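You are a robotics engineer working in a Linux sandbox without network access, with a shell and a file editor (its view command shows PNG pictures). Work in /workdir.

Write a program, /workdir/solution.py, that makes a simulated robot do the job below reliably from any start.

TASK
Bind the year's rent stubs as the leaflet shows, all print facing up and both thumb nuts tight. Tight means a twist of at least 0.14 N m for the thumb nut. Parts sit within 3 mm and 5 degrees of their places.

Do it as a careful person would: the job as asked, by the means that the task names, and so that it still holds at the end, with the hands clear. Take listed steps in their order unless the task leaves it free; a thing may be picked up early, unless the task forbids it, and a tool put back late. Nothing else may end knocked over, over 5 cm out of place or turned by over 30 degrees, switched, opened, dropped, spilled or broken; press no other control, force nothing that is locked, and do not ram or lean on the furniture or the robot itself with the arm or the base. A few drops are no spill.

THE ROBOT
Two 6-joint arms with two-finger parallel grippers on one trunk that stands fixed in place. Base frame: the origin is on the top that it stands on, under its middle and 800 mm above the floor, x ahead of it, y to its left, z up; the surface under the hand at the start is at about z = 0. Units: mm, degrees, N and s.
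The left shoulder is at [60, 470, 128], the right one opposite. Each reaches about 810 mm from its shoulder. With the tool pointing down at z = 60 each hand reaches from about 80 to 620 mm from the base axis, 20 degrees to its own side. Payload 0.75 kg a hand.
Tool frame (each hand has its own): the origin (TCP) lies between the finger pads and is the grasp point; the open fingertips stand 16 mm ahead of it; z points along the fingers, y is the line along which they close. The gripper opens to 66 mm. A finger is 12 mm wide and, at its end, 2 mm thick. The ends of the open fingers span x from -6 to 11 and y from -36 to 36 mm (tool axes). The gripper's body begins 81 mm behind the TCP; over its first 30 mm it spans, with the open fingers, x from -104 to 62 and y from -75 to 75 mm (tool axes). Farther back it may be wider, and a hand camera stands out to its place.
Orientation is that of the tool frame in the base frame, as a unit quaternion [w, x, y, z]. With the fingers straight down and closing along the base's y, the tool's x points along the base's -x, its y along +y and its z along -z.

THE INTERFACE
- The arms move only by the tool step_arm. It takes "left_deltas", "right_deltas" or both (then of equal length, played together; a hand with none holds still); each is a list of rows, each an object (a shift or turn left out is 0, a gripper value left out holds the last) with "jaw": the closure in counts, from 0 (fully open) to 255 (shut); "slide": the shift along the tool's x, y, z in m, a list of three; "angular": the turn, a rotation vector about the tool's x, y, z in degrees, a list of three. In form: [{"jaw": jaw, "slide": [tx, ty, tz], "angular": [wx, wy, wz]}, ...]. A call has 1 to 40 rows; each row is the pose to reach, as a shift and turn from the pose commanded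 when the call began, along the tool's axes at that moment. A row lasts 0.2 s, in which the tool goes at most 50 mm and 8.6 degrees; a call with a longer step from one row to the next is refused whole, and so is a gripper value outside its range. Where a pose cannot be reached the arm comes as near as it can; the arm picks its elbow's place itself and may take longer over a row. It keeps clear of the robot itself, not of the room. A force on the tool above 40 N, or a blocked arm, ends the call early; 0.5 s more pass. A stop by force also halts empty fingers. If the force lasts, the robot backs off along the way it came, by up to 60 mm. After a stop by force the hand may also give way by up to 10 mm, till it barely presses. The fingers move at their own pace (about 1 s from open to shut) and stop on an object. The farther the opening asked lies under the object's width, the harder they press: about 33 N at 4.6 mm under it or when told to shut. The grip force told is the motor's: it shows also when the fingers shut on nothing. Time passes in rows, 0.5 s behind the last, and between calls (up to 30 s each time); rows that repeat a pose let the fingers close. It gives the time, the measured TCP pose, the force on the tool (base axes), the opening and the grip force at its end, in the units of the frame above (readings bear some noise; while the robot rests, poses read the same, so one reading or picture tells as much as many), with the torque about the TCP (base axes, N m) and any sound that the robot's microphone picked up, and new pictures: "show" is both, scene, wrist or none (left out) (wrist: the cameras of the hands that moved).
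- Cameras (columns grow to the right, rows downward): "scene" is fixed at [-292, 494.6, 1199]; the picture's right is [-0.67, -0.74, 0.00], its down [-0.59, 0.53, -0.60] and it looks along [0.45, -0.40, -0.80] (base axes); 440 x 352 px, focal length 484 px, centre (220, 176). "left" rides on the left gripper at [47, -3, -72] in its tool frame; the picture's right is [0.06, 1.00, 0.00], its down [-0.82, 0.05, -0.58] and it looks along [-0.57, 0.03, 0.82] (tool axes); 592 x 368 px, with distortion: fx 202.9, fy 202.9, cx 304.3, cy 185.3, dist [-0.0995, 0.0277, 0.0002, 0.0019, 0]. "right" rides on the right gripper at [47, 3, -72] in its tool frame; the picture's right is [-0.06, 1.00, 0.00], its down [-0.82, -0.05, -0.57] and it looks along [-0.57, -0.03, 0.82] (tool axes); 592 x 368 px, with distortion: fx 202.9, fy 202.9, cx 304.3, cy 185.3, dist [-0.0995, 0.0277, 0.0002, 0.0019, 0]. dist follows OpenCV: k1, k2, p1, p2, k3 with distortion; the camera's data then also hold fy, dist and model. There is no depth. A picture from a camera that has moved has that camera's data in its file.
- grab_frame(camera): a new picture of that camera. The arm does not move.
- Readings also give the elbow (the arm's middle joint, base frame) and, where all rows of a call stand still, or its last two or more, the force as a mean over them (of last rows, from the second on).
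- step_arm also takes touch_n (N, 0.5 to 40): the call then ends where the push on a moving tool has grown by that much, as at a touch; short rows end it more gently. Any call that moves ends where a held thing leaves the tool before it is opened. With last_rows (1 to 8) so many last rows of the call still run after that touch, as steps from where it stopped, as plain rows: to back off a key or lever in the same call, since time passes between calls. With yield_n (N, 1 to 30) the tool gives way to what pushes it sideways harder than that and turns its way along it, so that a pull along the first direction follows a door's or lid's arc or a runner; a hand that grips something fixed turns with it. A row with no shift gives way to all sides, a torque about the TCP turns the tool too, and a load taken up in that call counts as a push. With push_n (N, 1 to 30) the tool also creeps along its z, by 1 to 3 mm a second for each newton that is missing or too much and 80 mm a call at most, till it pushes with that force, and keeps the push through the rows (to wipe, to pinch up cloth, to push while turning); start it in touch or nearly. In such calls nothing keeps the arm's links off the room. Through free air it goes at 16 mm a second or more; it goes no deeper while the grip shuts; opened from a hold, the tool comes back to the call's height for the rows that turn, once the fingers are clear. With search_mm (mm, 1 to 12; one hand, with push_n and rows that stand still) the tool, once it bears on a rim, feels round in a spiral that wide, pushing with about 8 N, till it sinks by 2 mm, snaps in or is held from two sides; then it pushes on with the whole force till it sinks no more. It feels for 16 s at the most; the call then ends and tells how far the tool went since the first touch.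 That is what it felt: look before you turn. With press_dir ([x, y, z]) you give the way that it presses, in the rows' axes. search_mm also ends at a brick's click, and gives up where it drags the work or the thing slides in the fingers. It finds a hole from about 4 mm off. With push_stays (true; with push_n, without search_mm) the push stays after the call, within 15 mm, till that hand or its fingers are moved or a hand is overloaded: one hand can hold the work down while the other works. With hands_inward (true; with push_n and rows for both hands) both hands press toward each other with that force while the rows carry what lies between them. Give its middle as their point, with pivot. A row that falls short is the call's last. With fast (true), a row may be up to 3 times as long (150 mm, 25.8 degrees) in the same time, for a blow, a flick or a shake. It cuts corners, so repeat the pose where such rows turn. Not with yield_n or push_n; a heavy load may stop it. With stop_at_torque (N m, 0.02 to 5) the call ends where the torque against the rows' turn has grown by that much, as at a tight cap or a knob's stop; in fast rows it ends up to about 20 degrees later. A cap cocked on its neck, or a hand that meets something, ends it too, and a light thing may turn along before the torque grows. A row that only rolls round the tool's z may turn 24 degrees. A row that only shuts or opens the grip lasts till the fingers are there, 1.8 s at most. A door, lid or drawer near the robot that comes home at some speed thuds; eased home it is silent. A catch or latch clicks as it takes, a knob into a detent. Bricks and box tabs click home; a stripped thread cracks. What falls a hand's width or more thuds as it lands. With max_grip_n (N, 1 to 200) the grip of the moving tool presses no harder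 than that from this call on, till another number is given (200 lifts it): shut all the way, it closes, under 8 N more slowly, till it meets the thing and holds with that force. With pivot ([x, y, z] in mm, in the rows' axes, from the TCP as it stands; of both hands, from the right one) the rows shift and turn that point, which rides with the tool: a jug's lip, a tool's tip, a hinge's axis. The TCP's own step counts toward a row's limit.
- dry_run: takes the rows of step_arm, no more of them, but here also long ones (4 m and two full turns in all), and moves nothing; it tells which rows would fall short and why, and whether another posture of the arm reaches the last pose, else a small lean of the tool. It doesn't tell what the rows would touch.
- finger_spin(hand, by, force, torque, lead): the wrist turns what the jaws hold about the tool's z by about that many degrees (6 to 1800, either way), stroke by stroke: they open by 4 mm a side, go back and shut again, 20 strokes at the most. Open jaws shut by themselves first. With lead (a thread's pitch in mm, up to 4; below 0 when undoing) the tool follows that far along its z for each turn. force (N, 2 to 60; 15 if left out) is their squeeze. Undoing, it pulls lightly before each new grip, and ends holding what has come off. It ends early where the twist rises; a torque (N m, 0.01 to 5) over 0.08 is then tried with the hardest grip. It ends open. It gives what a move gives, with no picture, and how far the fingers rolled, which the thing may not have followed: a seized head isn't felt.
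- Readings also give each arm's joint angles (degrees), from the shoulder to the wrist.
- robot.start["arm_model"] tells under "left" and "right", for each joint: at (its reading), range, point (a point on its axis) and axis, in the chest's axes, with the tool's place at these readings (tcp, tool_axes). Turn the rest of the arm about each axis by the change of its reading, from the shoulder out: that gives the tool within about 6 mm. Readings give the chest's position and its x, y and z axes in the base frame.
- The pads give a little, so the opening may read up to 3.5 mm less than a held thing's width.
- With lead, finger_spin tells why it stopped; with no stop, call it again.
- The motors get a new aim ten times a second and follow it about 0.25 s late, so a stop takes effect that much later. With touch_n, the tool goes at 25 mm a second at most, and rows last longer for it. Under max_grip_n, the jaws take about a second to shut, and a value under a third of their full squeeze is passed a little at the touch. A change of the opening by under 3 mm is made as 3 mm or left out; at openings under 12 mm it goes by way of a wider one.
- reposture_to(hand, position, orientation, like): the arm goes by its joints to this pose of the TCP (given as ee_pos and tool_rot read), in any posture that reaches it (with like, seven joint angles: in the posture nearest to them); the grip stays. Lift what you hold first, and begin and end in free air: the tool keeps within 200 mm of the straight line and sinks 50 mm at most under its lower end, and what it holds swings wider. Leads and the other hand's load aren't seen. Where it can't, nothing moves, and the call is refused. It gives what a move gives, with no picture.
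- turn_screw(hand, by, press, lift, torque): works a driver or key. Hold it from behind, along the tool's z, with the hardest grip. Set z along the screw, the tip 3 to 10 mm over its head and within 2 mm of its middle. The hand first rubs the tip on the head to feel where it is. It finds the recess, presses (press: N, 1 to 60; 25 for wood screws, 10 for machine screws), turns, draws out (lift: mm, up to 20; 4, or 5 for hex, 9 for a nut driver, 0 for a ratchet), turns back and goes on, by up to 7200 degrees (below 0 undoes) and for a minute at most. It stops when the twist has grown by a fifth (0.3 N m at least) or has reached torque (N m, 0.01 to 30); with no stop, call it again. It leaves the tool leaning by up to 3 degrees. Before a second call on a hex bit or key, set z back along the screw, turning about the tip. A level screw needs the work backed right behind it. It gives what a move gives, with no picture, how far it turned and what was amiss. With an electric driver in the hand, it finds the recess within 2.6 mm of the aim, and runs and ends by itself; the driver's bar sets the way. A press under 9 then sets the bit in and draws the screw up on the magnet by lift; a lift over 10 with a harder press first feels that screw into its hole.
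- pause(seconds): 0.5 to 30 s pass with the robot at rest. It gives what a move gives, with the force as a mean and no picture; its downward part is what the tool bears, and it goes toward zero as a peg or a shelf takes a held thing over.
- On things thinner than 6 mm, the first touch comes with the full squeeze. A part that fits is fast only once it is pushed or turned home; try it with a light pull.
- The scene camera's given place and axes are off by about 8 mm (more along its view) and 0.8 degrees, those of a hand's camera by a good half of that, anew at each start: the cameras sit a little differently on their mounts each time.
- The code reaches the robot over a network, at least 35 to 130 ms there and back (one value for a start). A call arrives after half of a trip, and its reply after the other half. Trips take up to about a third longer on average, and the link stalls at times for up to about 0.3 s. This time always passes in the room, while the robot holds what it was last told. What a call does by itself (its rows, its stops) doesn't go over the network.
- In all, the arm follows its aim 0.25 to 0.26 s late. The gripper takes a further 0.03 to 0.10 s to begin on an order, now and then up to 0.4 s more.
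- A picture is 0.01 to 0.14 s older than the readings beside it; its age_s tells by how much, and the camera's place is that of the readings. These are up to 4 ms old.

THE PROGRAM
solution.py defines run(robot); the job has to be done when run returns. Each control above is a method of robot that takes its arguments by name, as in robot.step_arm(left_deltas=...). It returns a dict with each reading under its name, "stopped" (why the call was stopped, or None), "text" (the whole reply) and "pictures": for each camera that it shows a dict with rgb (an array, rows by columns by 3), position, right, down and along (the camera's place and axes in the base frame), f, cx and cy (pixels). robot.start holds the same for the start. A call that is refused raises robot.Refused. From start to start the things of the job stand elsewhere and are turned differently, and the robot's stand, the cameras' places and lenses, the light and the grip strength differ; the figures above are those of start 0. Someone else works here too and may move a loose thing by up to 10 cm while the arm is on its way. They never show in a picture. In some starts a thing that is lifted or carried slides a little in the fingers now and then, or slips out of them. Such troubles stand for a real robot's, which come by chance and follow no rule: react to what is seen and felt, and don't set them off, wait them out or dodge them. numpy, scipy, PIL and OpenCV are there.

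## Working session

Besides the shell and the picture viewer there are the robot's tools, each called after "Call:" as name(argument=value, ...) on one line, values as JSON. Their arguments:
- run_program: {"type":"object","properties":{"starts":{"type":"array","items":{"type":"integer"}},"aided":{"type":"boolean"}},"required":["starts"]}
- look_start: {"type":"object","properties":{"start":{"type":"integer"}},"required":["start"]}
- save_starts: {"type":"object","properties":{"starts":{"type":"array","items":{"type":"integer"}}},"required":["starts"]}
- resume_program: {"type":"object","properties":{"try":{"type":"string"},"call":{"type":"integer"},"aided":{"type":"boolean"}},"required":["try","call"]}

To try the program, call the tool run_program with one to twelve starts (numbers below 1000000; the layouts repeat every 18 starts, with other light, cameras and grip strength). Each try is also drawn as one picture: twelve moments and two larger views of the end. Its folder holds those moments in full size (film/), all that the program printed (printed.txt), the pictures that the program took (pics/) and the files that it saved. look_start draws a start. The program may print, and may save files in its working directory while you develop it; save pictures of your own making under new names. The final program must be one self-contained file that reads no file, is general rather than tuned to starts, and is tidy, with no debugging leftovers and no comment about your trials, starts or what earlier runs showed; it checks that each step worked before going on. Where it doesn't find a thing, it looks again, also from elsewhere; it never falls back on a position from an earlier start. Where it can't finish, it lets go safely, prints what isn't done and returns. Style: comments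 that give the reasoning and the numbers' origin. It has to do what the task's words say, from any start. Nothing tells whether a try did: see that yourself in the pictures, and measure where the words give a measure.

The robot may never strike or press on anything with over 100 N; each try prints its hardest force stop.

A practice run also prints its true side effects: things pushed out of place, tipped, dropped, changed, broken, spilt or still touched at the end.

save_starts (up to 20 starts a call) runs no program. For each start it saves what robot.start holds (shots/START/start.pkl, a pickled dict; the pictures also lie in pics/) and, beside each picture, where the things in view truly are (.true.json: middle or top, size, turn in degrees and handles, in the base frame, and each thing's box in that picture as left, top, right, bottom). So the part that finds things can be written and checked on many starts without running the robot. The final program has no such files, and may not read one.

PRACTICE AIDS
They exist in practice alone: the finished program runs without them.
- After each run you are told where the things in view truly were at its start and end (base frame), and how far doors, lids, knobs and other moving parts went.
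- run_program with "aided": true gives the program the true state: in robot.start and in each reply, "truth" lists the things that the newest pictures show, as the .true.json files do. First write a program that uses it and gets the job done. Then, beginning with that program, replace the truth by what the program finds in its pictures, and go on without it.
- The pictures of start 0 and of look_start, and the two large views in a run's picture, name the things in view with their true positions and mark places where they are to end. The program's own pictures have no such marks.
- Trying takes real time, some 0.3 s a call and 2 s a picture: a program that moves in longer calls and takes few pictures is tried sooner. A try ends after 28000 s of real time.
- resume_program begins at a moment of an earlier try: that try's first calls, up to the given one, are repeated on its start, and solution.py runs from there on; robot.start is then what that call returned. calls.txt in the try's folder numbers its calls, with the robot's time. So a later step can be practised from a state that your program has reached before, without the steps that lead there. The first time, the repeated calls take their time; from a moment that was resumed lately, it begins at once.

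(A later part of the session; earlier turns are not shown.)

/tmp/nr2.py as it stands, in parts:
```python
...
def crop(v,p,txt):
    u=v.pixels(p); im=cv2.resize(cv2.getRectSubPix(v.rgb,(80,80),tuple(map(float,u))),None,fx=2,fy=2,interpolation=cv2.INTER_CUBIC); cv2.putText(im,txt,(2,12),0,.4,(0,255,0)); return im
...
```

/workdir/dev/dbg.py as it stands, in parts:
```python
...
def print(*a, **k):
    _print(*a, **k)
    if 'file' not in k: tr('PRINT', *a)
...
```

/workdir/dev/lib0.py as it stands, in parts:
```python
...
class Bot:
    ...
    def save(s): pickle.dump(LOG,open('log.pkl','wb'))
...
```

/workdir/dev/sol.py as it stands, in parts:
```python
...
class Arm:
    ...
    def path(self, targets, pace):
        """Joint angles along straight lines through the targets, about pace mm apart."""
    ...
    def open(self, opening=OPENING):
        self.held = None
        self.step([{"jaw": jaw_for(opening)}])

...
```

Call:
run_program(starts=[123,124,125,126,127])

```text
start 123: the program ran to its end; ended at 1042 s after 668 calls; force stops 0; side effects: none; picture: runs/072_start123/film.png
truly, at the start (base frame, mm): binder back middle [263.0, -6.0, 37.0], turned -79.0 degrees; stub block middle [316.0, 325.0, 14.0], turned -80.0 degrees; divider middle [404.0, -312.0, 16.0], turned -84.0 degrees; stub block middle [257.0, 177.0, 14.0], turned -80.0 degrees; divider middle [308.0, -185.0, 16.0], turned -84.0 degrees; stub block middle [339.0, 191.0, 14.0], turned -80.0 degrees; divider middle [391.0, -177.0, 16.0], turned -84.0 degrees; stub block middle [234.0, 311.0, 14.0], turned -80.0 degrees; divider middle [322.0, -321.0, 16.0], turned -84.0 degrees; binder cover middle [225.0, -189.0, 17.0], turned -84.0 degrees; clamp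 bar middle [152.0, 297.0, 17.0], turned -80.0 degrees; thumb nut middle [169.0, 198.0, 15.0], turned -80.0 degrees; thumb nut middle [178.0, 144.0, 15.0], turned -80.0 degrees; divider board middle [315.0, -251.0, 8.0], turned -84.0 degrees; binder leaflet middle [581.0, 52.0, 268.0], turned -85.0 degrees; stub board middle [246.0, 242.0, 8.0], turned -80.0 degrees
truly, at the end (base frame, mm): binder back middle [198.0, -8.0, 37.0], turned -90.0 degrees; stub block middle [198.0, -8.0, 11.0], turned -90.0 degrees; divider middle [197.0, -12.0, 17.0], turned -91.0 degrees; stub block middle [197.0, -8.0, 24.0], turned -90.0 degrees; divider middle [198.0, -13.0, 30.0], turned -90.0 degrees; stub block middle [197.0, -7.0, 36.0], turned -90.0 degrees; divider middle [197.0, -13.0, 42.0], turned -90.0 degrees; stub block middle [197.0, -8.0, 49.0], turned -90.0 degrees; divider middle [198.0, -13.0, 55.0], turned -90.0 degrees; binder cover middle [197.0, -7.0, 57.0], turned -91.0 degrees; clamp bar middle [213.0, -7.0, 60.0], turned -90.0 degrees; thumb nut middle [212.0, -48.0, 70.0], turned 172.0 degrees; thumb nut middle [213.0, 32.0, 69.0], turned 125.0 degrees; stub board middle [246.0, 242.0, 8.0], turned -80.0 degrees; divider board middle [315.0, -251.0, 8.0], turned -84.0 degrees; top left bench drawer middle [142.0, 333.0, -148.0], slid to 0.0 (shut 0.0, open 450.0)
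truly, parts that move: punch waste drawer slides from 0 (shut) to 120 (open) mm: 0 at the start, 0 to 0 on the way, 0 at the end; top left bench drawer slides from 0 (shut) to 450 (open) mm: 0 at the start, 0 to 0 on the way, 0 at the end; postage label printer print button slides from 0 (shut) to 2 (open) mm: -0 at the start, -0 to -0 on the way, -0 at the end
The stubs are bound and both thumb nuts are tight.

start 124: the program ran to its end; ended at 904 s after 582 calls; force stops 0; side effects: none; picture: runs/072_start124/film.png
truly, at the start (base frame, mm): binder back middle [328.0, 12.0, 37.0], turned -89.0 degrees; stub block middle [378.0, 320.0, 14.0], turned -86.0 degrees; divider middle [424.0, -304.0, 16.0], turned -84.0 degrees; stub block middle [305.0, 178.0, 14.0], turned -86.0 degrees; divider middle [327.0, -177.0, 16.0], turned -84.0 degrees; stub block middle [387.0, 184.0, 14.0], turned -86.0 degrees; divider middle [410.0, -169.0, 16.0], turned -84.0 degrees; stub block middle [295.0, 314.0, 14.0], turned -86.0 degrees; divider middle [341.0, -313.0, 16.0], turned -84.0 degrees; binder cover middle [244.0, -181.0, 17.0], turned -84.0 degrees; clamp bar middle [212.0, 308.0, 17.0], turned -86.0 degrees; thumb nut middle [219.0, 208.0, 15.0], turned -86.0 degrees; thumb nut middle [223.0, 153.0, 15.0], turned -86.0 degrees; divider board middle [334.0, -242.0, 8.0], turned -84.0 degrees; stub board middle [300.0, 244.0, 8.0], turned -86.0 degrees; binder leaflet middle [626.0, 22.0, 268.0], turned -82.0 degrees
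truly, at the end (base frame, mm): binder back middle [214.0, 0.0, 37.0], turned -83.0 degrees; stub block middle [213.0, -1.0, 11.0], turned -83.0 degrees; stub block middle [214.0, 0.0, 24.0], turned -83.0 degrees; stub block middle [214.0, 0.0, 36.0], turned -84.0 degrees; stub block middle [214.0, 0.0, 49.0], turned -83.0 degrees; divider middle [215.0, -4.0, 55.0], turned -83.0 degrees; binder cover middle [214.0, 1.0, 57.0], turned -82.0 degrees; clamp bar middle [228.0, 3.0, 61.0], turned -83.0 degrees; thumb nut middle [223.0, 42.0, 69.0], turned 127.0 degrees; thumb nut middle [234.0, -38.0, 70.0], turned -177.0 degrees; stub board middle [303.0, 245.0, 8.0], turned -87.0 degrees; divider board middle [334.0, -242.0, 8.0], turned -84.0 degrees; receipt pad middle [307.0, -570.0, 3.0], turned -83.0 degrees; punch waste drawer middle [519.0, 483.0, 12.0], slid to 0.0 (shut 0.0, open 120.0); postage label printer print button middle [610.0, -346.0, 97.0], slid to -0.0 (shut 0.0, open 2.0); heavy hole punch middle [556.0, 486.0, 52.0], turned -86.0 degrees
truly, parts that move: punch waste drawer slides from 0 (shut) to 120 (open) mm: 0 at the start, 0 to 0 on the way, 0 at the end; postage label printer print button slides from 0 (shut) to 2 (open) mm: -0 at the start, -0 to -0 on the way, -0 at the end
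The stubs are bound and both thumb nuts are tight.

start 125: the program ran to its end; ended at 1041 s after 640 calls; force stops 0; side effects: none; picture: runs/072_start125/film.png
truly, at the start (base frame, mm): binder back middle [279.0, 20.0, 37.0], turned -160.0 degrees; stub block middle [362.0, 331.0, 14.0], turned -88.0 degrees; divider middle [399.0, -296.0, 16.0], turned -82.0 degrees; stub block middle [285.0, 192.0, 14.0], turned -88.0 degrees; divider middle [298.0, -173.0, 16.0], turned -82.0 degrees; stub block middle [368.0, 195.0, 14.0], turned -88.0 degrees; divider middle [380.0, -161.0, 16.0], turned -82.0 degrees; stub block middle [279.0, 327.0, 14.0], turned -88.0 degrees; divider middle [317.0, -308.0, 16.0], turned -82.0 degrees; binder cover middle [215.0, -181.0, 17.0], turned -82.0 degrees; clamp bar middle [196.0, 324.0, 17.0], turned -88.0 degrees; thumb nut middle [226.0, 226.0, 15.0], turned 172.0 degrees; thumb nut middle [225.0, 163.0, 15.0], turned -99.0 degrees; binder leaflet middle [583.0, 18.0, 268.0], turned -87.0 degrees; divider board middle [307.0, -238.0, 8.0], turned -82.0 degrees; stub board middle [282.0, 257.0, 8.0], turned -88.0 degrees
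truly, at the end (base frame, mm): binder back middle [207.0, -10.0, 37.0], turned -85.0 degrees; stub block middle [207.0, -10.0, 11.0], turned -85.0 degrees; stub block middle [208.0, -10.0, 24.0], turned -85.0 degrees; stub block middle [207.0, -10.0, 36.0], turned -86.0 degrees; stub block middle [207.0, -10.0, 49.0], turned -86.0 degrees; binder cover middle [208.0, -10.0, 57.0], turned -85.0 degrees; clamp bar middle [222.0, -8.0, 60.0], turned -85.0 degrees; thumb nut middle [219.0, 31.0, 69.0], turned -4.0 degrees; thumb nut middle [225.0, -49.0, 70.0], turned 152.0 degrees; stub board middle [281.0, 258.0, 8.0], turned -87.0 degrees; divider board middle [307.0, -238.0, 8.0], turned -82.0 degrees; receipt pad middle [265.0, -557.0, 3.0], turned -85.0 degrees; postage label printer print button middle [574.0, -342.0, 97.0], slid to -0.0 (shut 0.0, open 2.0); punch waste drawer middle [509.0, 489.0, 12.0], slid to 0.0 (shut 0.0, open 120.0); calculator four key middle [292.0, -692.0, 20.0], slid to -0.0 (shut 0.0, open 2.0); postage label printer middle [605.0, -312.0, 48.0], turned -88.0 degrees
truly, parts that move: postage label printer print button slides from 0 (shut) to 2 (open) mm: -0 at the start, -0 to -0 on the way, -0 at the end; punch waste drawer slides from 0 (shut) to 120 (open) mm: 0 at the start, 0 to 0 on the way, 0 at the end; calculator four key slides from 0 (shut) to 2 (open) mm: -0 at the start, -0 to -0 on the way, -0 at the end
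The stubs are bound and both thumb nuts are tight.

start 126: the program ran to its end; ended at 999 s after 617 calls; force stops 0; side effects: none; picture: runs/072_start126/film.png
truly, at the start (base frame, mm): binder back middle [264.0, -3.0, 37.0], turned -99.0 degrees; stub block middle [391.0, 313.0, 14.0], turned -89.0 degrees; divider middle [358.0, -339.0, 16.0], turned -96.0 degrees; stub block middle [309.0, 176.0, 14.0], turned -89.0 degrees; divider middle [290.0, -195.0, 16.0], turned -96.0 degrees; stub block middle [392.0, 177.0, 14.0], turned -89.0 degrees; divider middle [373.0, -204.0, 16.0], turned -96.0 degrees; stub block middle [308.0, 312.0, 14.0], turned -89.0 degrees; divider middle [276.0, -330.0, 16.0], turned -96.0 degrees; binder cover middle [208.0, -181.0, 17.0], turned -96.0 degrees; clamp bar middle [225.0, 312.0, 17.0], turned -89.0 degrees; thumb nut middle [223.0, 225.0, 15.0], turned 172.0 degrees; thumb nut middle [226.0, 157.0, 15.0], turned -89.0 degrees; divider board middle [283.0, -260.0, 8.0], turned -96.0 degrees; stub board middle [308.0, 242.0, 8.0], turned -89.0 degrees; binder leaflet middle [631.0, -6.0, 268.0], turned -89.0 degrees
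truly, at the end (base frame, mm): binder back middle [200.0, -1.0, 37.0], turned -98.0 degrees; stub block middle [200.0, 0.0, 11.0], turned -98.0 degrees; stub block middle [200.0, -1.0, 24.0], turned -98.0 degrees; divider middle [199.0, -5.0, 30.0], turned -98.0 degrees; stub block middle [199.0, 0.0, 36.0], turned -98.0 degrees; stub block middle [200.0, 0.0, 49.0], turned -98.0 degrees; divider middle [200.0, -4.0, 55.0], turned -98.0 degrees; binder cover middle [201.0, 0.0, 57.0], turned -98.0 degrees; clamp bar middle [215.0, -2.0, 60.0], turned -98.0 degrees; thumb nut middle [220.0, 37.0, 69.0], turned -2.0 degrees; thumb nut middle [209.0, -42.0, 70.0], turned 151.0 degrees; divider board middle [283.0, -260.0, 8.0], turned -96.0 degrees; stub board middle [307.0, 243.0, 8.0], turned -89.0 degrees; receipt pad middle [265.0, -571.0, 3.0], turned -86.0 degrees; top left bench drawer middle [220.0, 349.0, -148.0], slid to 0.0 (shut 0.0, open 450.0); punch waste drawer middle [542.0, 467.0, 12.0], slid to 0.0 (shut 0.0, open 120.0)
truly, parts that move: postage label printer print button slides from 0 (shut) to 2 (open) mm: -0 at the start, -0 to -0 on the way, -0 at the end; punch waste drawer slides from 0 (shut) to 120 (open) mm: 0 at the start, 0 to 0 on the way, 0 at the end; top left bench drawer slides from 0 (shut) to 450 (open) mm: 0 at the start, 0 to 0 on the way, 0 at the end; label roll lid turns from 0 (shut) to 100 (open) degrees: -0 at the start, -0 to -0 on the way, -0 at the end
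The stubs are bound and both thumb nuts are tight.

start 127: the program ran to its end; ended at 1114 s after 697 calls; force stops 0; side effects: none; picture: runs/072_start127/film.png
truly, at the start (base frame, mm): binder back middle [304.0, -1.0, 37.0], turned 0.0 degrees; stub block middle [390.0, 352.0, 14.0], turned -87.0 degrees; divider middle [433.0, -292.0, 16.0], turned -85.0 degrees; stub block middle [313.0, 212.0, 14.0], turned -87.0 degrees; divider middle [339.0, -163.0, 16.0], turned -85.0 degrees; stub block middle [396.0, 216.0, 14.0], turned -87.0 degrees; divider middle [422.0, -156.0, 16.0], turned -85.0 degrees; stub block middle [300.0, 388.0, 14.0], turned -111.0 degrees; divider middle [350.0, -298.0, 16.0], turned -85.0 degrees; binder cover middle [256.0, -165.0, 17.0], turned -85.0 degrees; clamp bar middle [224.0, 345.0, 17.0], turned -87.0 degrees; thumb nut middle [228.0, 245.0, 15.0], turned -87.0 degrees; thumb nut middle [231.0, 190.0, 15.0], turned -87.0 degrees; divider board middle [344.0, -228.0, 8.0], turned -85.0 degrees; stub board middle [310.0, 278.0, 8.0], turned -87.0 degrees; binder leaflet middle [622.0, 68.0, 268.0], turned -90.0 degrees
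truly, at the end (base frame, mm): binder back middle [201.0, 20.0, 37.0], turned -88.0 degrees; stub block middle [200.0, 19.0, 11.0], turned -88.0 degrees; stub block middle [201.0, 20.0, 24.0], turned -88.0 degrees; stub block middle [201.0, 20.0, 36.0], turned -88.0 degrees; stub block middle [202.0, 20.0, 49.0], turned -88.0 degrees; divider middle [202.0, 17.0, 55.0], turned -88.0 degrees; binder cover middle [200.0, 21.0, 57.0], turned -88.0 degrees; clamp bar middle [216.0, 22.0, 61.0], turned -87.0 degrees; thumb nut middle [215.0, 61.0, 70.0], turned 169.0 degrees; thumb nut middle [217.0, -19.0, 70.0], turned -144.0 degrees; stub board middle [310.0, 278.0, 8.0], turned -87.0 degrees; divider board middle [344.0, -228.0, 8.0], turned -85.0 degrees; receipt pad middle [294.0, -536.0, 3.0], turned -84.0 degrees; top left bench drawer middle [218.0, 381.0, -148.0], slid to 0.0 (shut 0.0, open 450.0); postage label printer print button middle [603.0, -320.0, 97.0], slid to -0.0 (shut 0.0, open 2.0); punch waste drawer middle [536.0, 511.0, 12.0], slid to 0.0 (shut 0.0, open 120.0)
truly, parts that move: postage label printer print button slides from 0 (shut) to 2 (open) mm: -0 at the start, -0 to -0 on the way, -0 at the end; punch waste drawer slides from 0 (shut) to 120 (open) mm: 0 at the start, 0 to 0 on the way, 0 at the end; top left bench drawer slides from 0 (shut) to 450 (open) mm: 0 at the start, 0 to 0 on the way, 0 at the end
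The stubs are bound and both thumb nuts are tight.
```

Call:
run_program(starts=[128,129,130,131,132])

```text
start 128: the program ran to its end; ended at 993 s after 611 calls; force stops 0; side effects: none; picture: runs/073_start128/film.png
truly, at the start (base frame, mm): binder back middle [242.0, 22.0, 37.0], turned -21.0 degrees; stub block middle [371.0, 331.0, 14.0], turned -91.0 degrees; divider middle [322.0, -321.0, 16.0], turned -98.0 degrees; stub block middle [286.0, 196.0, 14.0], turned -91.0 degrees; divider middle [259.0, -174.0, 16.0], turned -98.0 degrees; stub block middle [369.0, 195.0, 14.0], turned -91.0 degrees; divider middle [341.0, -186.0, 16.0], turned -98.0 degrees; stub block middle [288.0, 332.0, 14.0], turned -91.0 degrees; divider middle [240.0, -309.0, 16.0], turned -98.0 degrees; binder cover middle [177.0, -158.0, 17.0], turned -98.0 degrees; clamp bar middle [205.0, 333.0, 17.0], turned -91.0 degrees; thumb nut middle [230.0, 235.0, 15.0], turned 99.0 degrees; thumb nut middle [209.0, 170.0, 15.0], turned 115.0 degrees; stub board middle [287.0, 262.0, 8.0], turned -91.0 degrees; binder leaflet middle [571.0, 37.0, 268.0], turned -88.0 degrees; divider board middle [250.0, -239.0, 8.0], turned -98.0 degrees
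truly, at the end (base frame, mm): binder back middle [197.0, 21.0, 37.0], turned -97.0 degrees; stub block middle [197.0, 21.0, 11.0], turned -97.0 degrees; stub block middle [196.0, 21.0, 24.0], turned -97.0 degrees; divider middle [196.0, 16.0, 30.0], turned -97.0 degrees; stub block middle [197.0, 21.0, 36.0], turned -97.0 degrees; stub block middle [197.0, 22.0, 49.0], turned -97.0 degrees; divider middle [196.0, 17.0, 55.0], turned -97.0 degrees; binder cover middle [198.0, 21.0, 57.0], turned -97.0 degrees; clamp bar middle [212.0, 20.0, 60.0], turned -97.0 degrees; thumb nut middle [217.0, 59.0, 69.0], turned -136.0 degrees; thumb nut middle [207.0, -21.0, 69.0], turned -51.0 degrees; stub board middle [287.0, 262.0, 8.0], turned -91.0 degrees; divider board middle [250.0, -239.0, 8.0], turned -98.0 degrees; receipt pad middle [223.0, -550.0, 3.0], turned -88.0 degrees; top left bench drawer middle [201.0, 370.0, -148.0], slid to 0.0 (shut 0.0, open 450.0); postage label printer print button middle [544.0, -353.0, 97.0], slid to -0.0 (shut 0.0, open 2.0)
truly, parts that move: punch waste drawer slides from 0 (shut) to 120 (open) mm: 0 at the start, 0 to 0 on the way, 0 at the end; top left bench drawer slides from 0 (shut) to 450 (open) mm: 0 at the start, 0 to 0 on the way, 0 at the end; postage label printer print button slides from 0 (shut) to 2 (open) mm: -0 at the start, -0 to -0 on the way, -0 at the end
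The stubs are bound and both thumb nuts are tight.

start 129: the program ran to its end; ended at 994 s after 611 calls; force stops 0; side effects: none; picture: runs/073_start129/film.png
truly, at the start (base frame, mm): binder back middle [265.0, 52.0, 37.0], turned 5.0 degrees; stub block middle [347.0, 363.0, 14.0], turned -84.0 degrees; divider middle [404.0, -258.0, 16.0], turned -79.0 degrees; stub block middle [280.0, 218.0, 14.0], turned -84.0 degrees; divider middle [296.0, -140.0, 16.0], turned -79.0 degrees; stub block middle [362.0, 228.0, 14.0], turned -84.0 degrees; divider middle [378.0, -124.0, 16.0], turned -79.0 degrees; stub block middle [264.0, 354.0, 14.0], turned -84.0 degrees; divider middle [322.0, -274.0, 16.0], turned -79.0 degrees; binder cover middle [214.0, -152.0, 17.0], turned -79.0 degrees; clamp bar middle [182.0, 344.0, 17.0], turned -84.0 degrees; thumb nut middle [193.0, 245.0, 15.0], turned -84.0 degrees; thumb nut middle [220.0, 179.0, 15.0], turned 3.0 degrees; divider board middle [309.0, -204.0, 8.0], turned -79.0 degrees; binder leaflet middle [603.0, 101.0, 268.0], turned -85.0 degrees; stub board middle [272.0, 284.0, 8.0], turned -84.0 degrees
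truly, at the end (base frame, mm): binder back middle [203.0, 29.0, 37.0], turned -90.0 degrees; stub block middle [203.0, 29.0, 11.0], turned -91.0 degrees; stub block middle [203.0, 28.0, 24.0], turned -90.0 degrees; stub block middle [203.0, 29.0, 36.0], turned -91.0 degrees; stub block middle [203.0, 29.0, 49.0], turned -91.0 degrees; binder cover middle [204.0, 29.0, 57.0], turned -90.0 degrees; clamp bar middle [218.0, 29.0, 60.0], turned -90.0 degrees; thumb nut middle [218.0, -11.0, 69.0], turned 129.0 degrees; thumb nut middle [218.0, 69.0, 69.0], turned 160.0 degrees; stub board middle [272.0, 284.0, 8.0], turned -84.0 degrees; divider board middle [309.0, -204.0, 8.0], turned -79.0 degrees; receipt pad middle [311.0, -530.0, 3.0], turned -81.0 degrees; punch waste drawer middle [482.0, 531.0, 12.0], slid to 0.0 (shut 0.0, open 120.0); postage label printer print button middle [605.0, -293.0, 97.0], slid to -0.0 (shut 0.0, open 2.0); leaflet riser middle [585.0, 99.0, 68.0], turned -85.0 degrees; binder leaflet middle [603.0, 101.0, 268.0], turned -85.0 degrees
truly, parts that move: punch waste drawer slides from 0 (shut) to 120 (open) mm: 0 at the start, 0 to 0 on the way, 0 at the end; postage label printer print button slides from 0 (shut) to 2 (open) mm: -0 at the start, -0 to -0 on the way, -0 at the end
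The stubs are bound and both thumb nuts are tight.

start 130: the program ran to its end; ended at 952 s after 585 calls; force stops 0; side effects: none; picture: runs/073_start130/film.png
truly, at the start (base frame, mm): binder back middle [268.0, 31.0, 37.0], turned 122.0 degrees; stub block middle [370.0, 341.0, 14.0], turned -87.0 degrees; divider middle [401.0, -276.0, 16.0], turned -81.0 degrees; stub block middle [293.0, 201.0, 14.0], turned -87.0 degrees; divider middle [298.0, -154.0, 16.0], turned -81.0 degrees; stub block middle [376.0, 205.0, 14.0], turned -87.0 degrees; divider middle [380.0, -141.0, 16.0], turned -81.0 degrees; stub block middle [261.0, 387.0, 14.0], turned 84.0 degrees; divider middle [319.0, -289.0, 16.0], turned -81.0 degrees; binder cover middle [215.0, -163.0, 17.0], turned -81.0 degrees; clamp bar middle [204.0, 334.0, 17.0], turned -87.0 degrees; thumb nut middle [208.0, 234.0, 15.0], turned -87.0 degrees; thumb nut middle [211.0, 179.0, 15.0], turned -87.0 degrees; stub board middle [290.0, 267.0, 8.0], turned -87.0 degrees; divider board middle [308.0, -219.0, 8.0], turned -81.0 degrees; binder leaflet middle [618.0, 66.0, 268.0], turned -87.0 degrees
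truly, at the end (base frame, mm): binder back middle [214.0, 23.0, 37.0], turned -92.0 degrees; stub block middle [215.0, 23.0, 11.0], turned -92.0 degrees; divider middle [214.0, 19.0, 17.0], turned -91.0 degrees; stub block middle [215.0, 23.0, 24.0], turned -92.0 degrees; stub block middle [215.0, 23.0, 36.0], turned -92.0 degrees; stub block middle [215.0, 23.0, 49.0], turned -92.0 degrees; divider middle [214.0, 19.0, 55.0], turned -92.0 degrees; binder cover middle [215.0, 23.0, 57.0], turned -91.0 degrees; clamp bar middle [230.0, 23.0, 61.0], turned -91.0 degrees; thumb nut middle [228.0, -17.0, 70.0], turned -179.0 degrees; thumb nut middle [231.0, 62.0, 69.0], turned 93.0 degrees; stub board middle [290.0, 267.0, 8.0], turned -87.0 degrees; divider board middle [308.0, -219.0, 8.0], turned -81.0 degrees; receipt pad middle [274.0, -547.0, 3.0], turned -84.0 degrees; postage label printer print button middle [583.0, -331.0, 97.0], slid to -0.0 (shut 0.0, open 2.0); punch waste drawer middle [516.0, 500.0, 12.0], slid to 0.0 (shut 0.0, open 120.0)
truly, parts that move: punch waste drawer slides from 0 (shut) to 120 (open) mm: 0 at the start, 0 to 0 on the way, 0 at the end; postage label printer print button slides from 0 (shut) to 2 (open) mm: -0 at the start, -0 to -0 on the way, -0 at the end; calculator four key slides from 0 (shut) to 2 (open) mm: -0 at the start, -0 to -0 on the way, -0 at the end; label roll lid turns from 0 (shut) to 100 (open) degrees: -0 at the start, -0 to -0 on the way, -0 at the end
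The stubs are bound and both thumb nuts are tight.

start 131: the program ran to its end; ended at 963 s after 616 calls; force stops 0; side effects: none; picture: runs/073_start131/film.png
truly, at the start (base frame, mm): binder back middle [281.0, 8.0, 37.0], turned 154.0 degrees; stub block middle [380.0, 331.0, 14.0], turned -88.0 degrees; divider middle [416.0, -287.0, 16.0], turned -82.0 degrees; stub block middle [301.0, 193.0, 14.0], turned -88.0 degrees; divider middle [315.0, -164.0, 16.0], turned -82.0 degrees; stub block middle [384.0, 195.0, 14.0], turned -88.0 degrees; divider middle [397.0, -152.0, 16.0], turned -82.0 degrees; stub block middle [294.0, 374.0, 14.0], turned -68.0 degrees; divider middle [333.0, -299.0, 16.0], turned -82.0 degrees; binder cover middle [232.0, -171.0, 17.0], turned -82.0 degrees; clamp bar middle [214.0, 326.0, 17.0], turned -88.0 degrees; thumb nut middle [217.0, 226.0, 15.0], turned -88.0 degrees; thumb nut middle [224.0, 184.0, 15.0], turned 56.0 degrees; divider board middle [324.0, -229.0, 8.0], turned -82.0 degrees; stub board middle [299.0, 259.0, 8.0], turned -88.0 degrees; binder leaflet middle [626.0, 45.0, 268.0], turned -92.0 degrees
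truly, at the end (base frame, mm): binder back middle [196.0, 4.0, 37.0], turned -90.0 degrees; stub block middle [195.0, 4.0, 11.0], turned -90.0 degrees; stub block middle [195.0, 5.0, 24.0], turned -90.0 degrees; stub block middle [197.0, 4.0, 36.0], turned -90.0 degrees; divider middle [196.0, 1.0, 42.0], turned -91.0 degrees; stub block middle [196.0, 5.0, 49.0], turned -90.0 degrees; divider middle [196.0, -1.0, 55.0], turned -90.0 degrees; binder cover middle [195.0, 4.0, 57.0], turned -90.0 degrees; clamp bar middle [211.0, 5.0, 61.0], turned -90.0 degrees; thumb nut middle [211.0, 44.0, 69.0], turned 106.0 degrees; thumb nut middle [211.0, -36.0, 70.0], turned -27.0 degrees; stub board middle [299.0, 259.0, 8.0], turned -88.0 degrees; divider board middle [324.0, -229.0, 8.0], turned -82.0 degrees; receipt pad middle [272.0, -555.0, 3.0], turned -85.0 degrees; top left bench drawer middle [209.0, 363.0, -148.0], slid to 0.0 (shut 0.0, open 450.0); postage label printer print button middle [584.0, -344.0, 97.0], slid to -0.0 (shut 0.0, open 2.0)
truly, parts that move: postage label printer print button slides from 0 (shut) to 2 (open) mm: -0 at the start, -0 to -0 on the way, -0 at the end; punch waste drawer slides from 0 (shut) to 120 (open) mm: 0 at the start, 0 to 0 on the way, 0 at the end; top left bench drawer slides from 0 (shut) to 450 (open) mm: 0 at the start, 0 to 0 on the way, 0 at the end
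The stubs are bound and both thumb nuts are tight.

start 132: the program ran to its end; ended at 961 s after 589 calls; force stops 0; side effects: none; picture: runs/073_start132/film.png
truly, at the start (base frame, mm): binder back middle [276.0, 47.0, 37.0], turned -30.0 degrees; stub block middle [397.0, 349.0, 14.0], turned -92.0 degrees; divider middle [346.0, -292.0, 16.0], turned -94.0 degrees; stub block middle [308.0, 216.0, 14.0], turned -92.0 degrees; divider middle [273.0, -151.0, 16.0], turned -94.0 degrees; stub block middle [391.0, 213.0, 14.0], turned -92.0 degrees; divider middle [356.0, -157.0, 16.0], turned -94.0 degrees; stub block middle [314.0, 352.0, 14.0], turned -92.0 degrees; divider middle [263.0, -286.0, 16.0], turned -94.0 degrees; binder cover middle [191.0, -140.0, 17.0], turned -94.0 degrees; clamp bar middle [231.0, 356.0, 17.0], turned -92.0 degrees; thumb nut middle [249.0, 274.0, 15.0], turned -12.0 degrees; thumb nut middle [254.0, 204.0, 15.0], turned 43.0 degrees; stub board middle [311.0, 282.0, 8.0], turned -92.0 degrees; divider board middle [268.0, -216.0, 8.0], turned -94.0 degrees; binder leaflet middle [623.0, 36.0, 268.0], turned -91.0 degrees
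truly, at the end (base frame, mm): binder back middle [199.0, 39.0, 37.0], turned -96.0 degrees; stub block middle [199.0, 39.0, 11.0], turned -96.0 degrees; divider middle [199.0, 35.0, 18.0], turned -96.0 degrees; stub block middle [199.0, 39.0, 24.0], turned -96.0 degrees; stub block middle [199.0, 39.0, 36.0], turned -96.0 degrees; stub block middle [199.0, 40.0, 49.0], turned -96.0 degrees; binder cover middle [200.0, 39.0, 57.0], turned -96.0 degrees; clamp bar middle [214.0, 39.0, 60.0], turned -96.0 degrees; thumb nut middle [210.0, -2.0, 70.0], turned -115.0 degrees; thumb nut middle [218.0, 78.0, 69.0], turned -176.0 degrees; stub board middle [311.0, 282.0, 8.0], turned -92.0 degrees; divider board middle [268.0, -216.0, 8.0], turned -94.0 degrees; receipt pad middle [227.0, -528.0, 3.0], turned -89.0 degrees; top left bench drawer middle [228.0, 393.0, -148.0], slid to 0.0 (shut 0.0, open 450.0); postage label printer print button middle [552.0, -339.0, 97.0], slid to -0.0 (shut 0.0, open 2.0); calculator four key middle [242.0, -665.0, 20.0], slid to -0.0 (shut 0.0, open 2.0)
truly, parts that move: postage label printer print button slides from 0 (shut) to 2 (open) mm: -0 at the start, -0 to -0 on the way, -0 at the end; punch waste drawer slides from 0 (shut) to 120 (open) mm: 0 at the start, 0 to 0 on the way, 0 at the end; top left bench drawer slides from 0 (shut) to 450 (open) mm: 0 at the start, 0 to 0 on the way, 0 at the end; label roll lid turns from 0 (shut) to 100 (open) degrees: -0 at the start, -0 to -0 on the way, -0 at the end; calculator four key slides from 0 (shut) to 2 (open) mm: -0 at the start, -0 to -0 on the way, -0 at the end
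The stubs are bound and both thumb nuts are tight.
```

```bash
cd /workdir; md5sum solution.py runs/07[23]_*/solution.py | cut -c1-8 | sort | uniq -c; cat runs/072_start123/pics/$(ls runs/072_start123/pics | grep json | tail -1); echo; grep -n "def overhead" -A8 src/e_job.py; for r in runs/07[23]_*; do echo $r $(ls $r/pics/*.png | wc -l) scene: $(ls $r/pics/*scene.png | xargs -n1 basename | tr '\n' ' ') repost $(grep -c reposture $r/calls.txt); done; grep -v "step_arm$\|grab_frame$" runs/072_start127/calls.txt | head; grep -n "    def find" -A45 src/e_job.py
```

```text
     11 38169d82
{"position": [216.3, -21.3, 171.8], "right": [-0.9944, -0.0998, -0.0345], "down": [-0.1011, 0.8046, 0.5852], "along": [-0.0307, 0.5855, -0.8102], "f": 202.9, "cx": 304.3, "cy": 185.3, "fy": 202.9, "dist": [-0.0995, 0.0277, 0.0002, 0.0019, 0], "model": "radial", "age_s": 0.101}
662:    def overhead(self, end):
663-        """The tool above the binder, with its camera over the post at that end."""
664-        return self.back.pose @ level(0, POST_Y, POST_LENGTH + 40, 90 + 90 * end) @ DOWN
665-
666-    def over_tips(self, arm, height):
667-        """The tool when the held part's holes are so far above the posts' tips."""
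668-        return self.back.pose @ pose((*arm.held.seat, POST_LENGTH + arm.held.size[2] + height)) @ inv(arm.grip)
669-
670-    def lookout(self, arm, end):
runs/072_start123 138 scene: 000_scene.png repost 7
runs/072_start124 129 scene: 000_scene.png repost 2
runs/072_start125 135 scene: 000_scene.png repost 2
runs/072_start126 137 scene: 000_scene.png repost 2
runs/072_start127 164 scene: 000_scene.png repost 4
runs/073_start128 134 scene: 000_scene.png repost 4
runs/073_start129 137 scene: 000_scene.png repost 2
runs/073_start130 134 scene: 000_scene.png repost 2
runs/073_start131 134 scene: 000_scene.png repost 2
runs/073_start132 128 scene: 000_scene.png repost 2
2 1.6 s reposture_to
5 5.5 s reposture_to
228 392.5 s reposture_to
233 398.9 s reposture_to
151:    def find_riser(self, views):
152-        """The riser's top overhangs the desk just where a hand's rail is in a grasp."""
153-        foot = LeafletFoot("leaflet", GREY, (428, 8, 0), 135.0, 0)
154-        for view in views:
155-            view.place()
156-        whole, match = max((view.search(foot, (500, 30, foot.top), 120, np.arange(-112, -65, 1.5)) for view in views),
157-                           key=lambda found: found[1])
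158-        if match < 0.4:
159-            raise Stuck("the riser with the leaflet wasn't found")
160-        ends = {}
161-        for view in views:      # each arm sees the end that it has to keep clear of
162-            side = view.arm.side
163-            guess = whole @ pose((-194 * side, 0, 0))
164-            end, match = view.search(replace(foot, size=(40, 8, 0), side=side), guess[:3, 3], 40, [yaw_of(whole)])
165-            ends[side] = end if match > 0.4 else guess
166-        # A shadow may cut an end short, so what the two lack of the leaflet's width is added to both.
167-        lack = max(0, 2 * 194 - norm(gap(*ends.values())[:2]))
168-        for side, end in ends.items():
169-            at = end @ pose(((194 - lack) * side, 0, 0))
170-            # The riser is 500 wide and its planks 12 thick; it begins 40 before the leaflet. 5 mm are added.
171-            self.riser += [box(at @ pose((-116 * side, 0, 0)), (-140, -45, -15), (140, 190, 5)),
172-                           box(at @ pose((-244 * side, 0, 0)), (-11, -45, -135), (11, 190, 0))]
173-
174-    def clear(self, tool, lift=60):
175-        """Whether a hand stays off the riser at this pose, and on its way straight up from it."""
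176-        return not any(meet(carry(tool, HAND) + (0, 0, z), self.riser) for z in np.linspace(0, lift, 7))
177-
178-    def off_binder(self, tool, opening):
179-        """Whether a hand stays off the binder."""
180-        fingers = [(x * (9 + 0.3 * up), side * (opening / 2 + out * (3 + 0.37 * up)), FINGERTIP - up)
181-                   for up in range(0, 80, 6) for x in (-1, 0, 1) for side in (-1, 1) for out in (0, 1)]
182-        # Fingertips may come down on the stack beside something that lies there, so its top is left out.
183-        posts = [box(self.back.pose, tip - (8, 8, POST_LENGTH), tip + (8, 8, 5)) for tip in TIPS]
184-        return not meet(carry(tool, np.r_[fingers, HAND]), posts + [self.bulk(-6)])
185-
186-    def free(self, arm, tool, opening):
187-        return self.clear(tool) and self.off_binder(tool, opening) and arm.room(tool) > 3
188-
189-    def candidates(self, view, thing, around):
190-        """Where a thing may be, round that place or on the binder: the face it shows, its pose and the match."""
191-        faces = [thing]
192-        if thing.side:      # a part may have fallen on the binder, or look like one that is bound already
193-            if not thing.tab:       # a divider is told from the block under it by that one's label
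194-                view.solids += [part.solid(self.seat(part), 2) for part in self.stack if part.hues == thing.hues]
195-            if thing.fields:        # on its face, a stub block looks like its divider
196-                faces.append(replace(thing, face_down=not thing.face_down))
--
208:    def find(self, arm, thing):
209-        """Seeks a thing from high above: where it was last seen, then, if in doubt, from other places."""
210-        spots = [(x, y * arm.side) for x, y in ((210, 200), (320, 200), (250, 40), (260, 340), (140, 160))]
211-        if thing.pose is not None:
212-            aside = (30, 190 * arm.side) if arm.held else (-20, 0)      # what is held hides what is below
213-            spots.insert(0, (thing.pose[:2, 3] + aside).clip((140, -400), (330, 400)))
214-        best, thing.pose = 0, None
215-        for x, y in spots:
216-            above = level(x, y, 220, 0) @ DOWN
217-            if best > 0.15 * abs(thing.side) or arm.room(above) < 0:
218-                continue
219-            arm.travel(above, opening=None if arm.held else OPENING)
220-            for face, guess, match in self.candidates(self.look(arm), thing, (x + 20, y, thing.top)):
221-                lead = match - (0.4 if face.labels else 0.55)       # over what most other things reach
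222-                lead /= 1 + sum(norm(gap(guess, place)[:2]) < 60 for sought, place in self.blanks if sought is thing)
223-                if lead > best:
224-                    best, thing.pose, thing.face_down = lead, guess, face.face_down
225-        if thing.pose is None and not thing.side:       # a part is left to the other arm to seek
226-            raise Stuck("the binder wasn't found")
227-
228-    def spot(self, view, thing):
229-        """Measures a loose thing anew, if it shows near where it was."""
230-        def in_bulk(frame, above):
231-            return thing is not self.back and meet(frame[None, :3, 3], [self.bulk(above)])
232-        x, y, z = thing.pose[:3, 3]
233-        if thing.round:
234-            yaws, reach, ways = thing.yaws, 16, [(z, 10, 0.3)]
235-        else:   # it lies flat or, after a fall, askew on the desk, on a board or on other parts
236-            yaws, reach = thing.yaws[abs(wrapped(2 * (thing.yaws - yaw_of(thing.pose)))) < 30], 40
237-            flat = self.height + thing.size[2] if in_bulk(thing.pose, 20) else thing.top
238-            ways = [(flat, 3, 0.3), (z, 10, 10)] + [(thing.size[2] + under, 10, 10) for under in (0, 10, 20, 32)]
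239-        guesses, fits = [view.search(thing, (x, y, top), reach, yaws) for top, _, _ in ways], []
240-        if thing is self.bar:       # its edges wouldn't show against the cover's label
241-            x0, x1, y0, y1 = np.add(self.face.labels[0], (-4, 4, -4, 4))
242-            view.solids.append(box(self.face.pose, (x0, y0, 0), (x1, y1, 6)))
243-        for (guess, match), (_, rise, tilt) in zip(guesses, ways):
244-            if match > 0.4:
245-                frame, share = view.fit(thing, guess, (3, 3, rise, tilt, tilt, 3), WIDE if tilt > 1 else NEAR)
246-                if not in_bulk(frame, -3):
247-                    fits.append((frame, share))
248-                    if share > 0.9:
249-                        break
250-        frame, share = max(fits, key=lambda fit: fit[1], default=(None, 0))
251-        if share <= 0.5:
252-            return False
253-        if thing.round:     # its size tells its height within 2 mm: enough to know the board from the desk
--
636:    def find_binder(self, arm):
637-        face, before = self.face, yaw_of(self.back.pose)
638-        self.find(arm, face)
639-        turn = yaw_of(face.pose) - before
640-        if not face.labels:     # it looks much the same end for end
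641-            turn = wrapped(2 * turn) / 2
642-        self.back.pose = level(*face.pose[:2, 3], self.back.top, before + turn)
643-
644-    def by_cover(self, view):
645-        """The closed binder's pose, or None. The tips don't stand out against the clamp bar."""
646-        face, (x0, x1, y0, y1) = self.face, self.face.labels[0]
647-        guess, match = view.search(face, face.pose[:3, 3], 36, yaw_of(face.pose) + np.arange(-30, 31, 3))
648-        view.solids += [nut.solid(guess @ pose((*nut.seat, 16)), 5) for nut in self.nuts if nut in self.stack]
649-        label, to_label = Thing("label", GREY, (x1 - x0, y1 - y0, 0), 0, 0), (0, (y0 + y1) / 2, -self.bar.size[2])
650-        frame, share = view.fit(label, guess @ pose(to_label), (6, 4, 0.05, 0.1, 0.1, 3), (22, 10, 5, 2))
651-        if match < 0.15 or share < 0.6:
652-            return None
653-        # The label can't be mistaken. Cover and bar both have 0.75 mm of play on the posts, so each has half a say.
654-        frame = frame @ pose(np.subtract((0, POST_Y, 0), to_label))
655-        bar, _ = view.fit(self.bound_bar, frame, (2, 1, 0.05, 0.1, 0.1, 1), (6, 4, 2))
656-        way = (gap(frame, bar) / 2).clip(-1, 1)
657-        return nudged(frame, way[:3], way[3:]) @ pose((0, -POST_Y, self.back.top - self.height))
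658-
659-    def binder_in(self, view, reach):
660-        return self.by_cover(view) if self.bar in self.stack else view.posts(self.back.pose, reach)
661-
662-    def overhead(self, end):
663-        """The tool above the binder, with its camera over the post at that end."""
664-        return self.back.pose @ level(0, POST_Y, POST_LENGTH + 40, 90 + 90 * end) @ DOWN
665-
666-    def over_tips(self, arm, height):
667-        """The tool when the held part's holes are so far above the posts' tips."""
668-        return self.back.pose @ pose((*arm.held.seat, POST_LENGTH + arm.held.size[2] + height)) @ inv(arm.grip)
669-
670-    def lookout(self, arm, end):
671-        """The tool swung aside about the post under its camera: then no part that it holds hides a tip."""
672-        swung = self.back.pose @ level(end * POST_X, POST_Y, POST_LENGTH + 38, end * 58)
673-        return swung @ level(-52 * end, -54, 0, 90 + 90 * end) @ DOWN
674-
675-    def sight_in(self, arm, end):
676-        """Learns how far the lookout misplaces the posts, by seeing them from where the hand threads."""
677-        for _ in range(3):
678-            arm.travel(self.back.pose @ level(0, 0, POST_LENGTH + 26, 90 + 90 * end) @ DOWN, opening=OPENING)
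679-            view = self.look(arm)
680-            if self.stack == [self.back]:
681-                frame, share = view.fit(self.back, self.back.pose, (4, 4, 3, 0.1, 0.1, 3))
```

View /workdir/runs/072_start127/film.png

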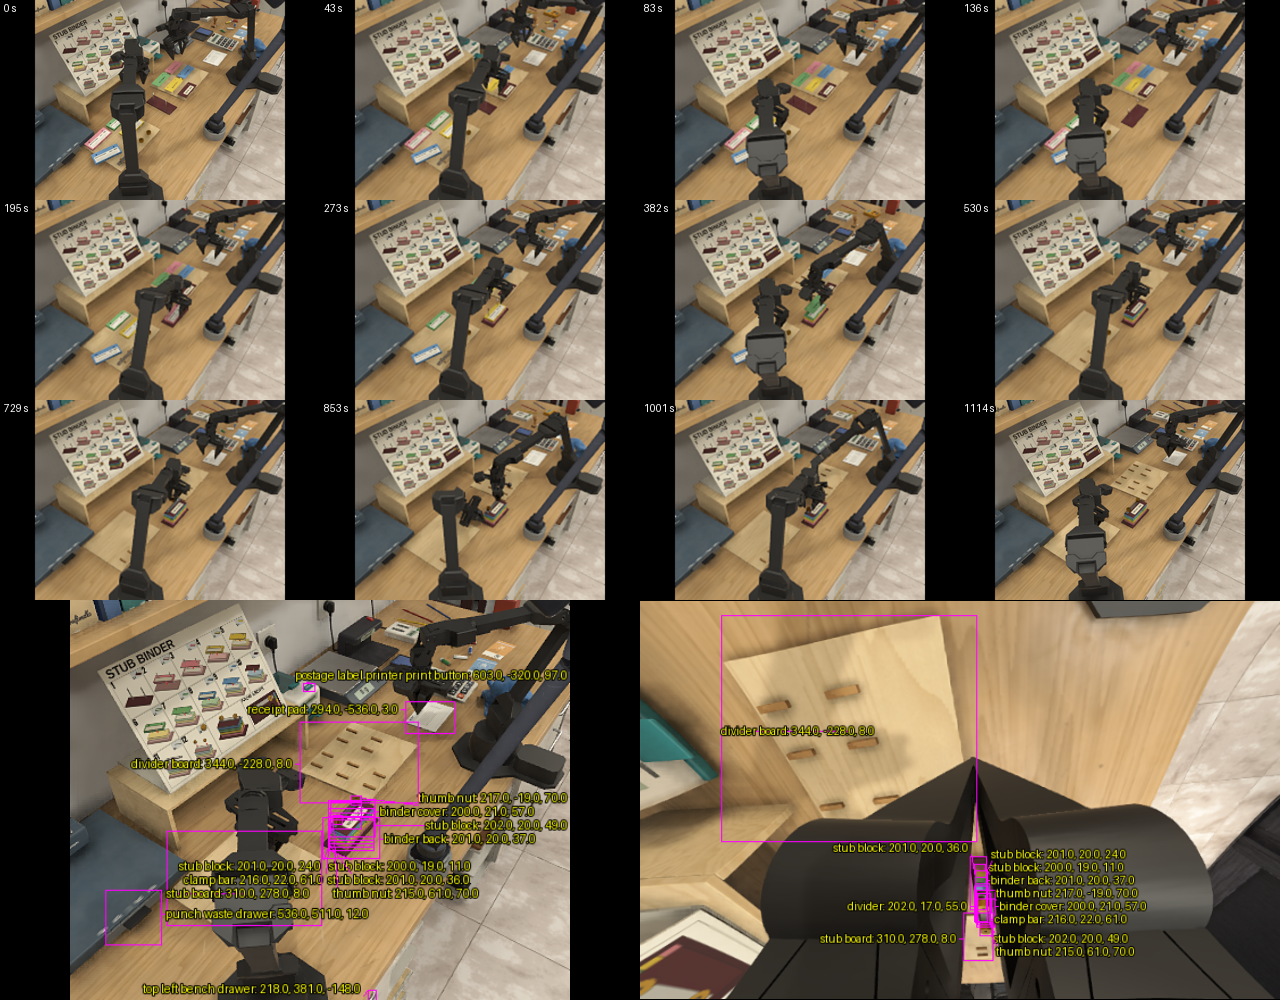

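```bash
cd /workdir; for r in 072_start123 072_start127 073_start128; do echo $r; grep reposture runs/$r/calls.txt | tr '\n' ';'; echo; done; python - <<'E'
import glob,json,os,numpy as np
from PIL import Image,ImageDraw
runs=sorted(glob.glob('runs/07[23]_*'))
W=Image.new('RGB',(18*104,10*172))
for k,r in enumerate(runs):
    n=0; high=[]
    for f in sorted(glob.glob(r+'/pics/*.json')):
        if 'scene' in f: continue
        d=json.load(open(f)); p=d['position']; a=d['along']
        if p[2]>260: high.append(os.path.basename(f)[:5])
        if abs(p[2]-172)<14 and abs(a[1])>0.45 and 160<p[0]<270 and abs(p[1])<110 and n<18:
            m=Image.open(f[:-4]+'png').crop((225,10,365,230)).resize((104,163))
            ImageDraw.Draw(m).text((1,150),r[-3:]+':'+os.path.basename(f)[:5],fill='cyan')
            W.paste(m,(104*n,172*k)); n+=1
    print(r,n,high)
W.save('/tmp/m.png')
E
```

```text
072_start123
2 1.6 s reposture_to;5 5.6 s reposture_to;123 216.9 s reposture_to;140 246.3 s reposture_to;172 288.1 s reposture_to;239 382.6 s reposture_to;265 424.2 s reposture_to;
072_start127
2 1.6 s reposture_to;5 5.5 s reposture_to;228 392.5 s reposture_to;233 398.9 s reposture_to;
073_start128
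2 1.6 s reposture_to;5 5.2 s reposture_to;220 371.6 s reposture_to;252 419.2 s reposture_to;
runs/072_start123 18 ['000_l', '000_r', '009_l', '012_l', '014_l', '035_r', '038_r', '041_r', '151_r', '277_l', '414_l', '441_l', '466_l']
runs/072_start124 18 ['000_l', '000_r', '009_l', '012_l', '014_l', '035_r', '038_r', '040_r', '339_l', '368_l', '394_l']
runs/072_start125 18 ['000_l', '000_r', '009_l', '012_l', '014_l', '035_r', '038_r', '040_r', '352_l', '380_l', '404_l']
runs/072_start126 18 ['000_l', '000_r', '009_l', '012_l', '014_l', '036_r', '038_r', '041_r', '359_l', '397_l', '422_l']
runs/072_start127 18 ['000_l', '000_r', '009_l', '012_l', '014_l', '036_r', '038_r', '041_r', '345_l', '414_l', '449_l', '485_l', '524_l']
runs/073_start128 18 ['000_l', '000_r', '009_l', '012_l', '014_l', '035_r', '038_r', '040_r', '258_r', '363_l', '399_l', '403_l', '426_l']
runs/073_start129 18 ['000_l', '000_r', '009_l', '012_l', '014_l', '036_r', '038_r', '041_r', '354_l', '394_l', '426_l']
runs/073_start130 18 ['000_l', '000_r', '009_l', '012_l', '014_l', '035_r', '038_r', '041_r', '337_l', '364_l', '395_l']
runs/073_start131 18 ['000_l', '000_r', '009_l', '012_l', '014_l', '035_r', '038_r', '040_r', '366_l', '395_l', '427_l']
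runs/073_start132 18 ['000_l', '000_r', '009_l', '012_l', '014_l', '036_r', '038_r', '041_r', '333_l', '363_l', '389_l']
```

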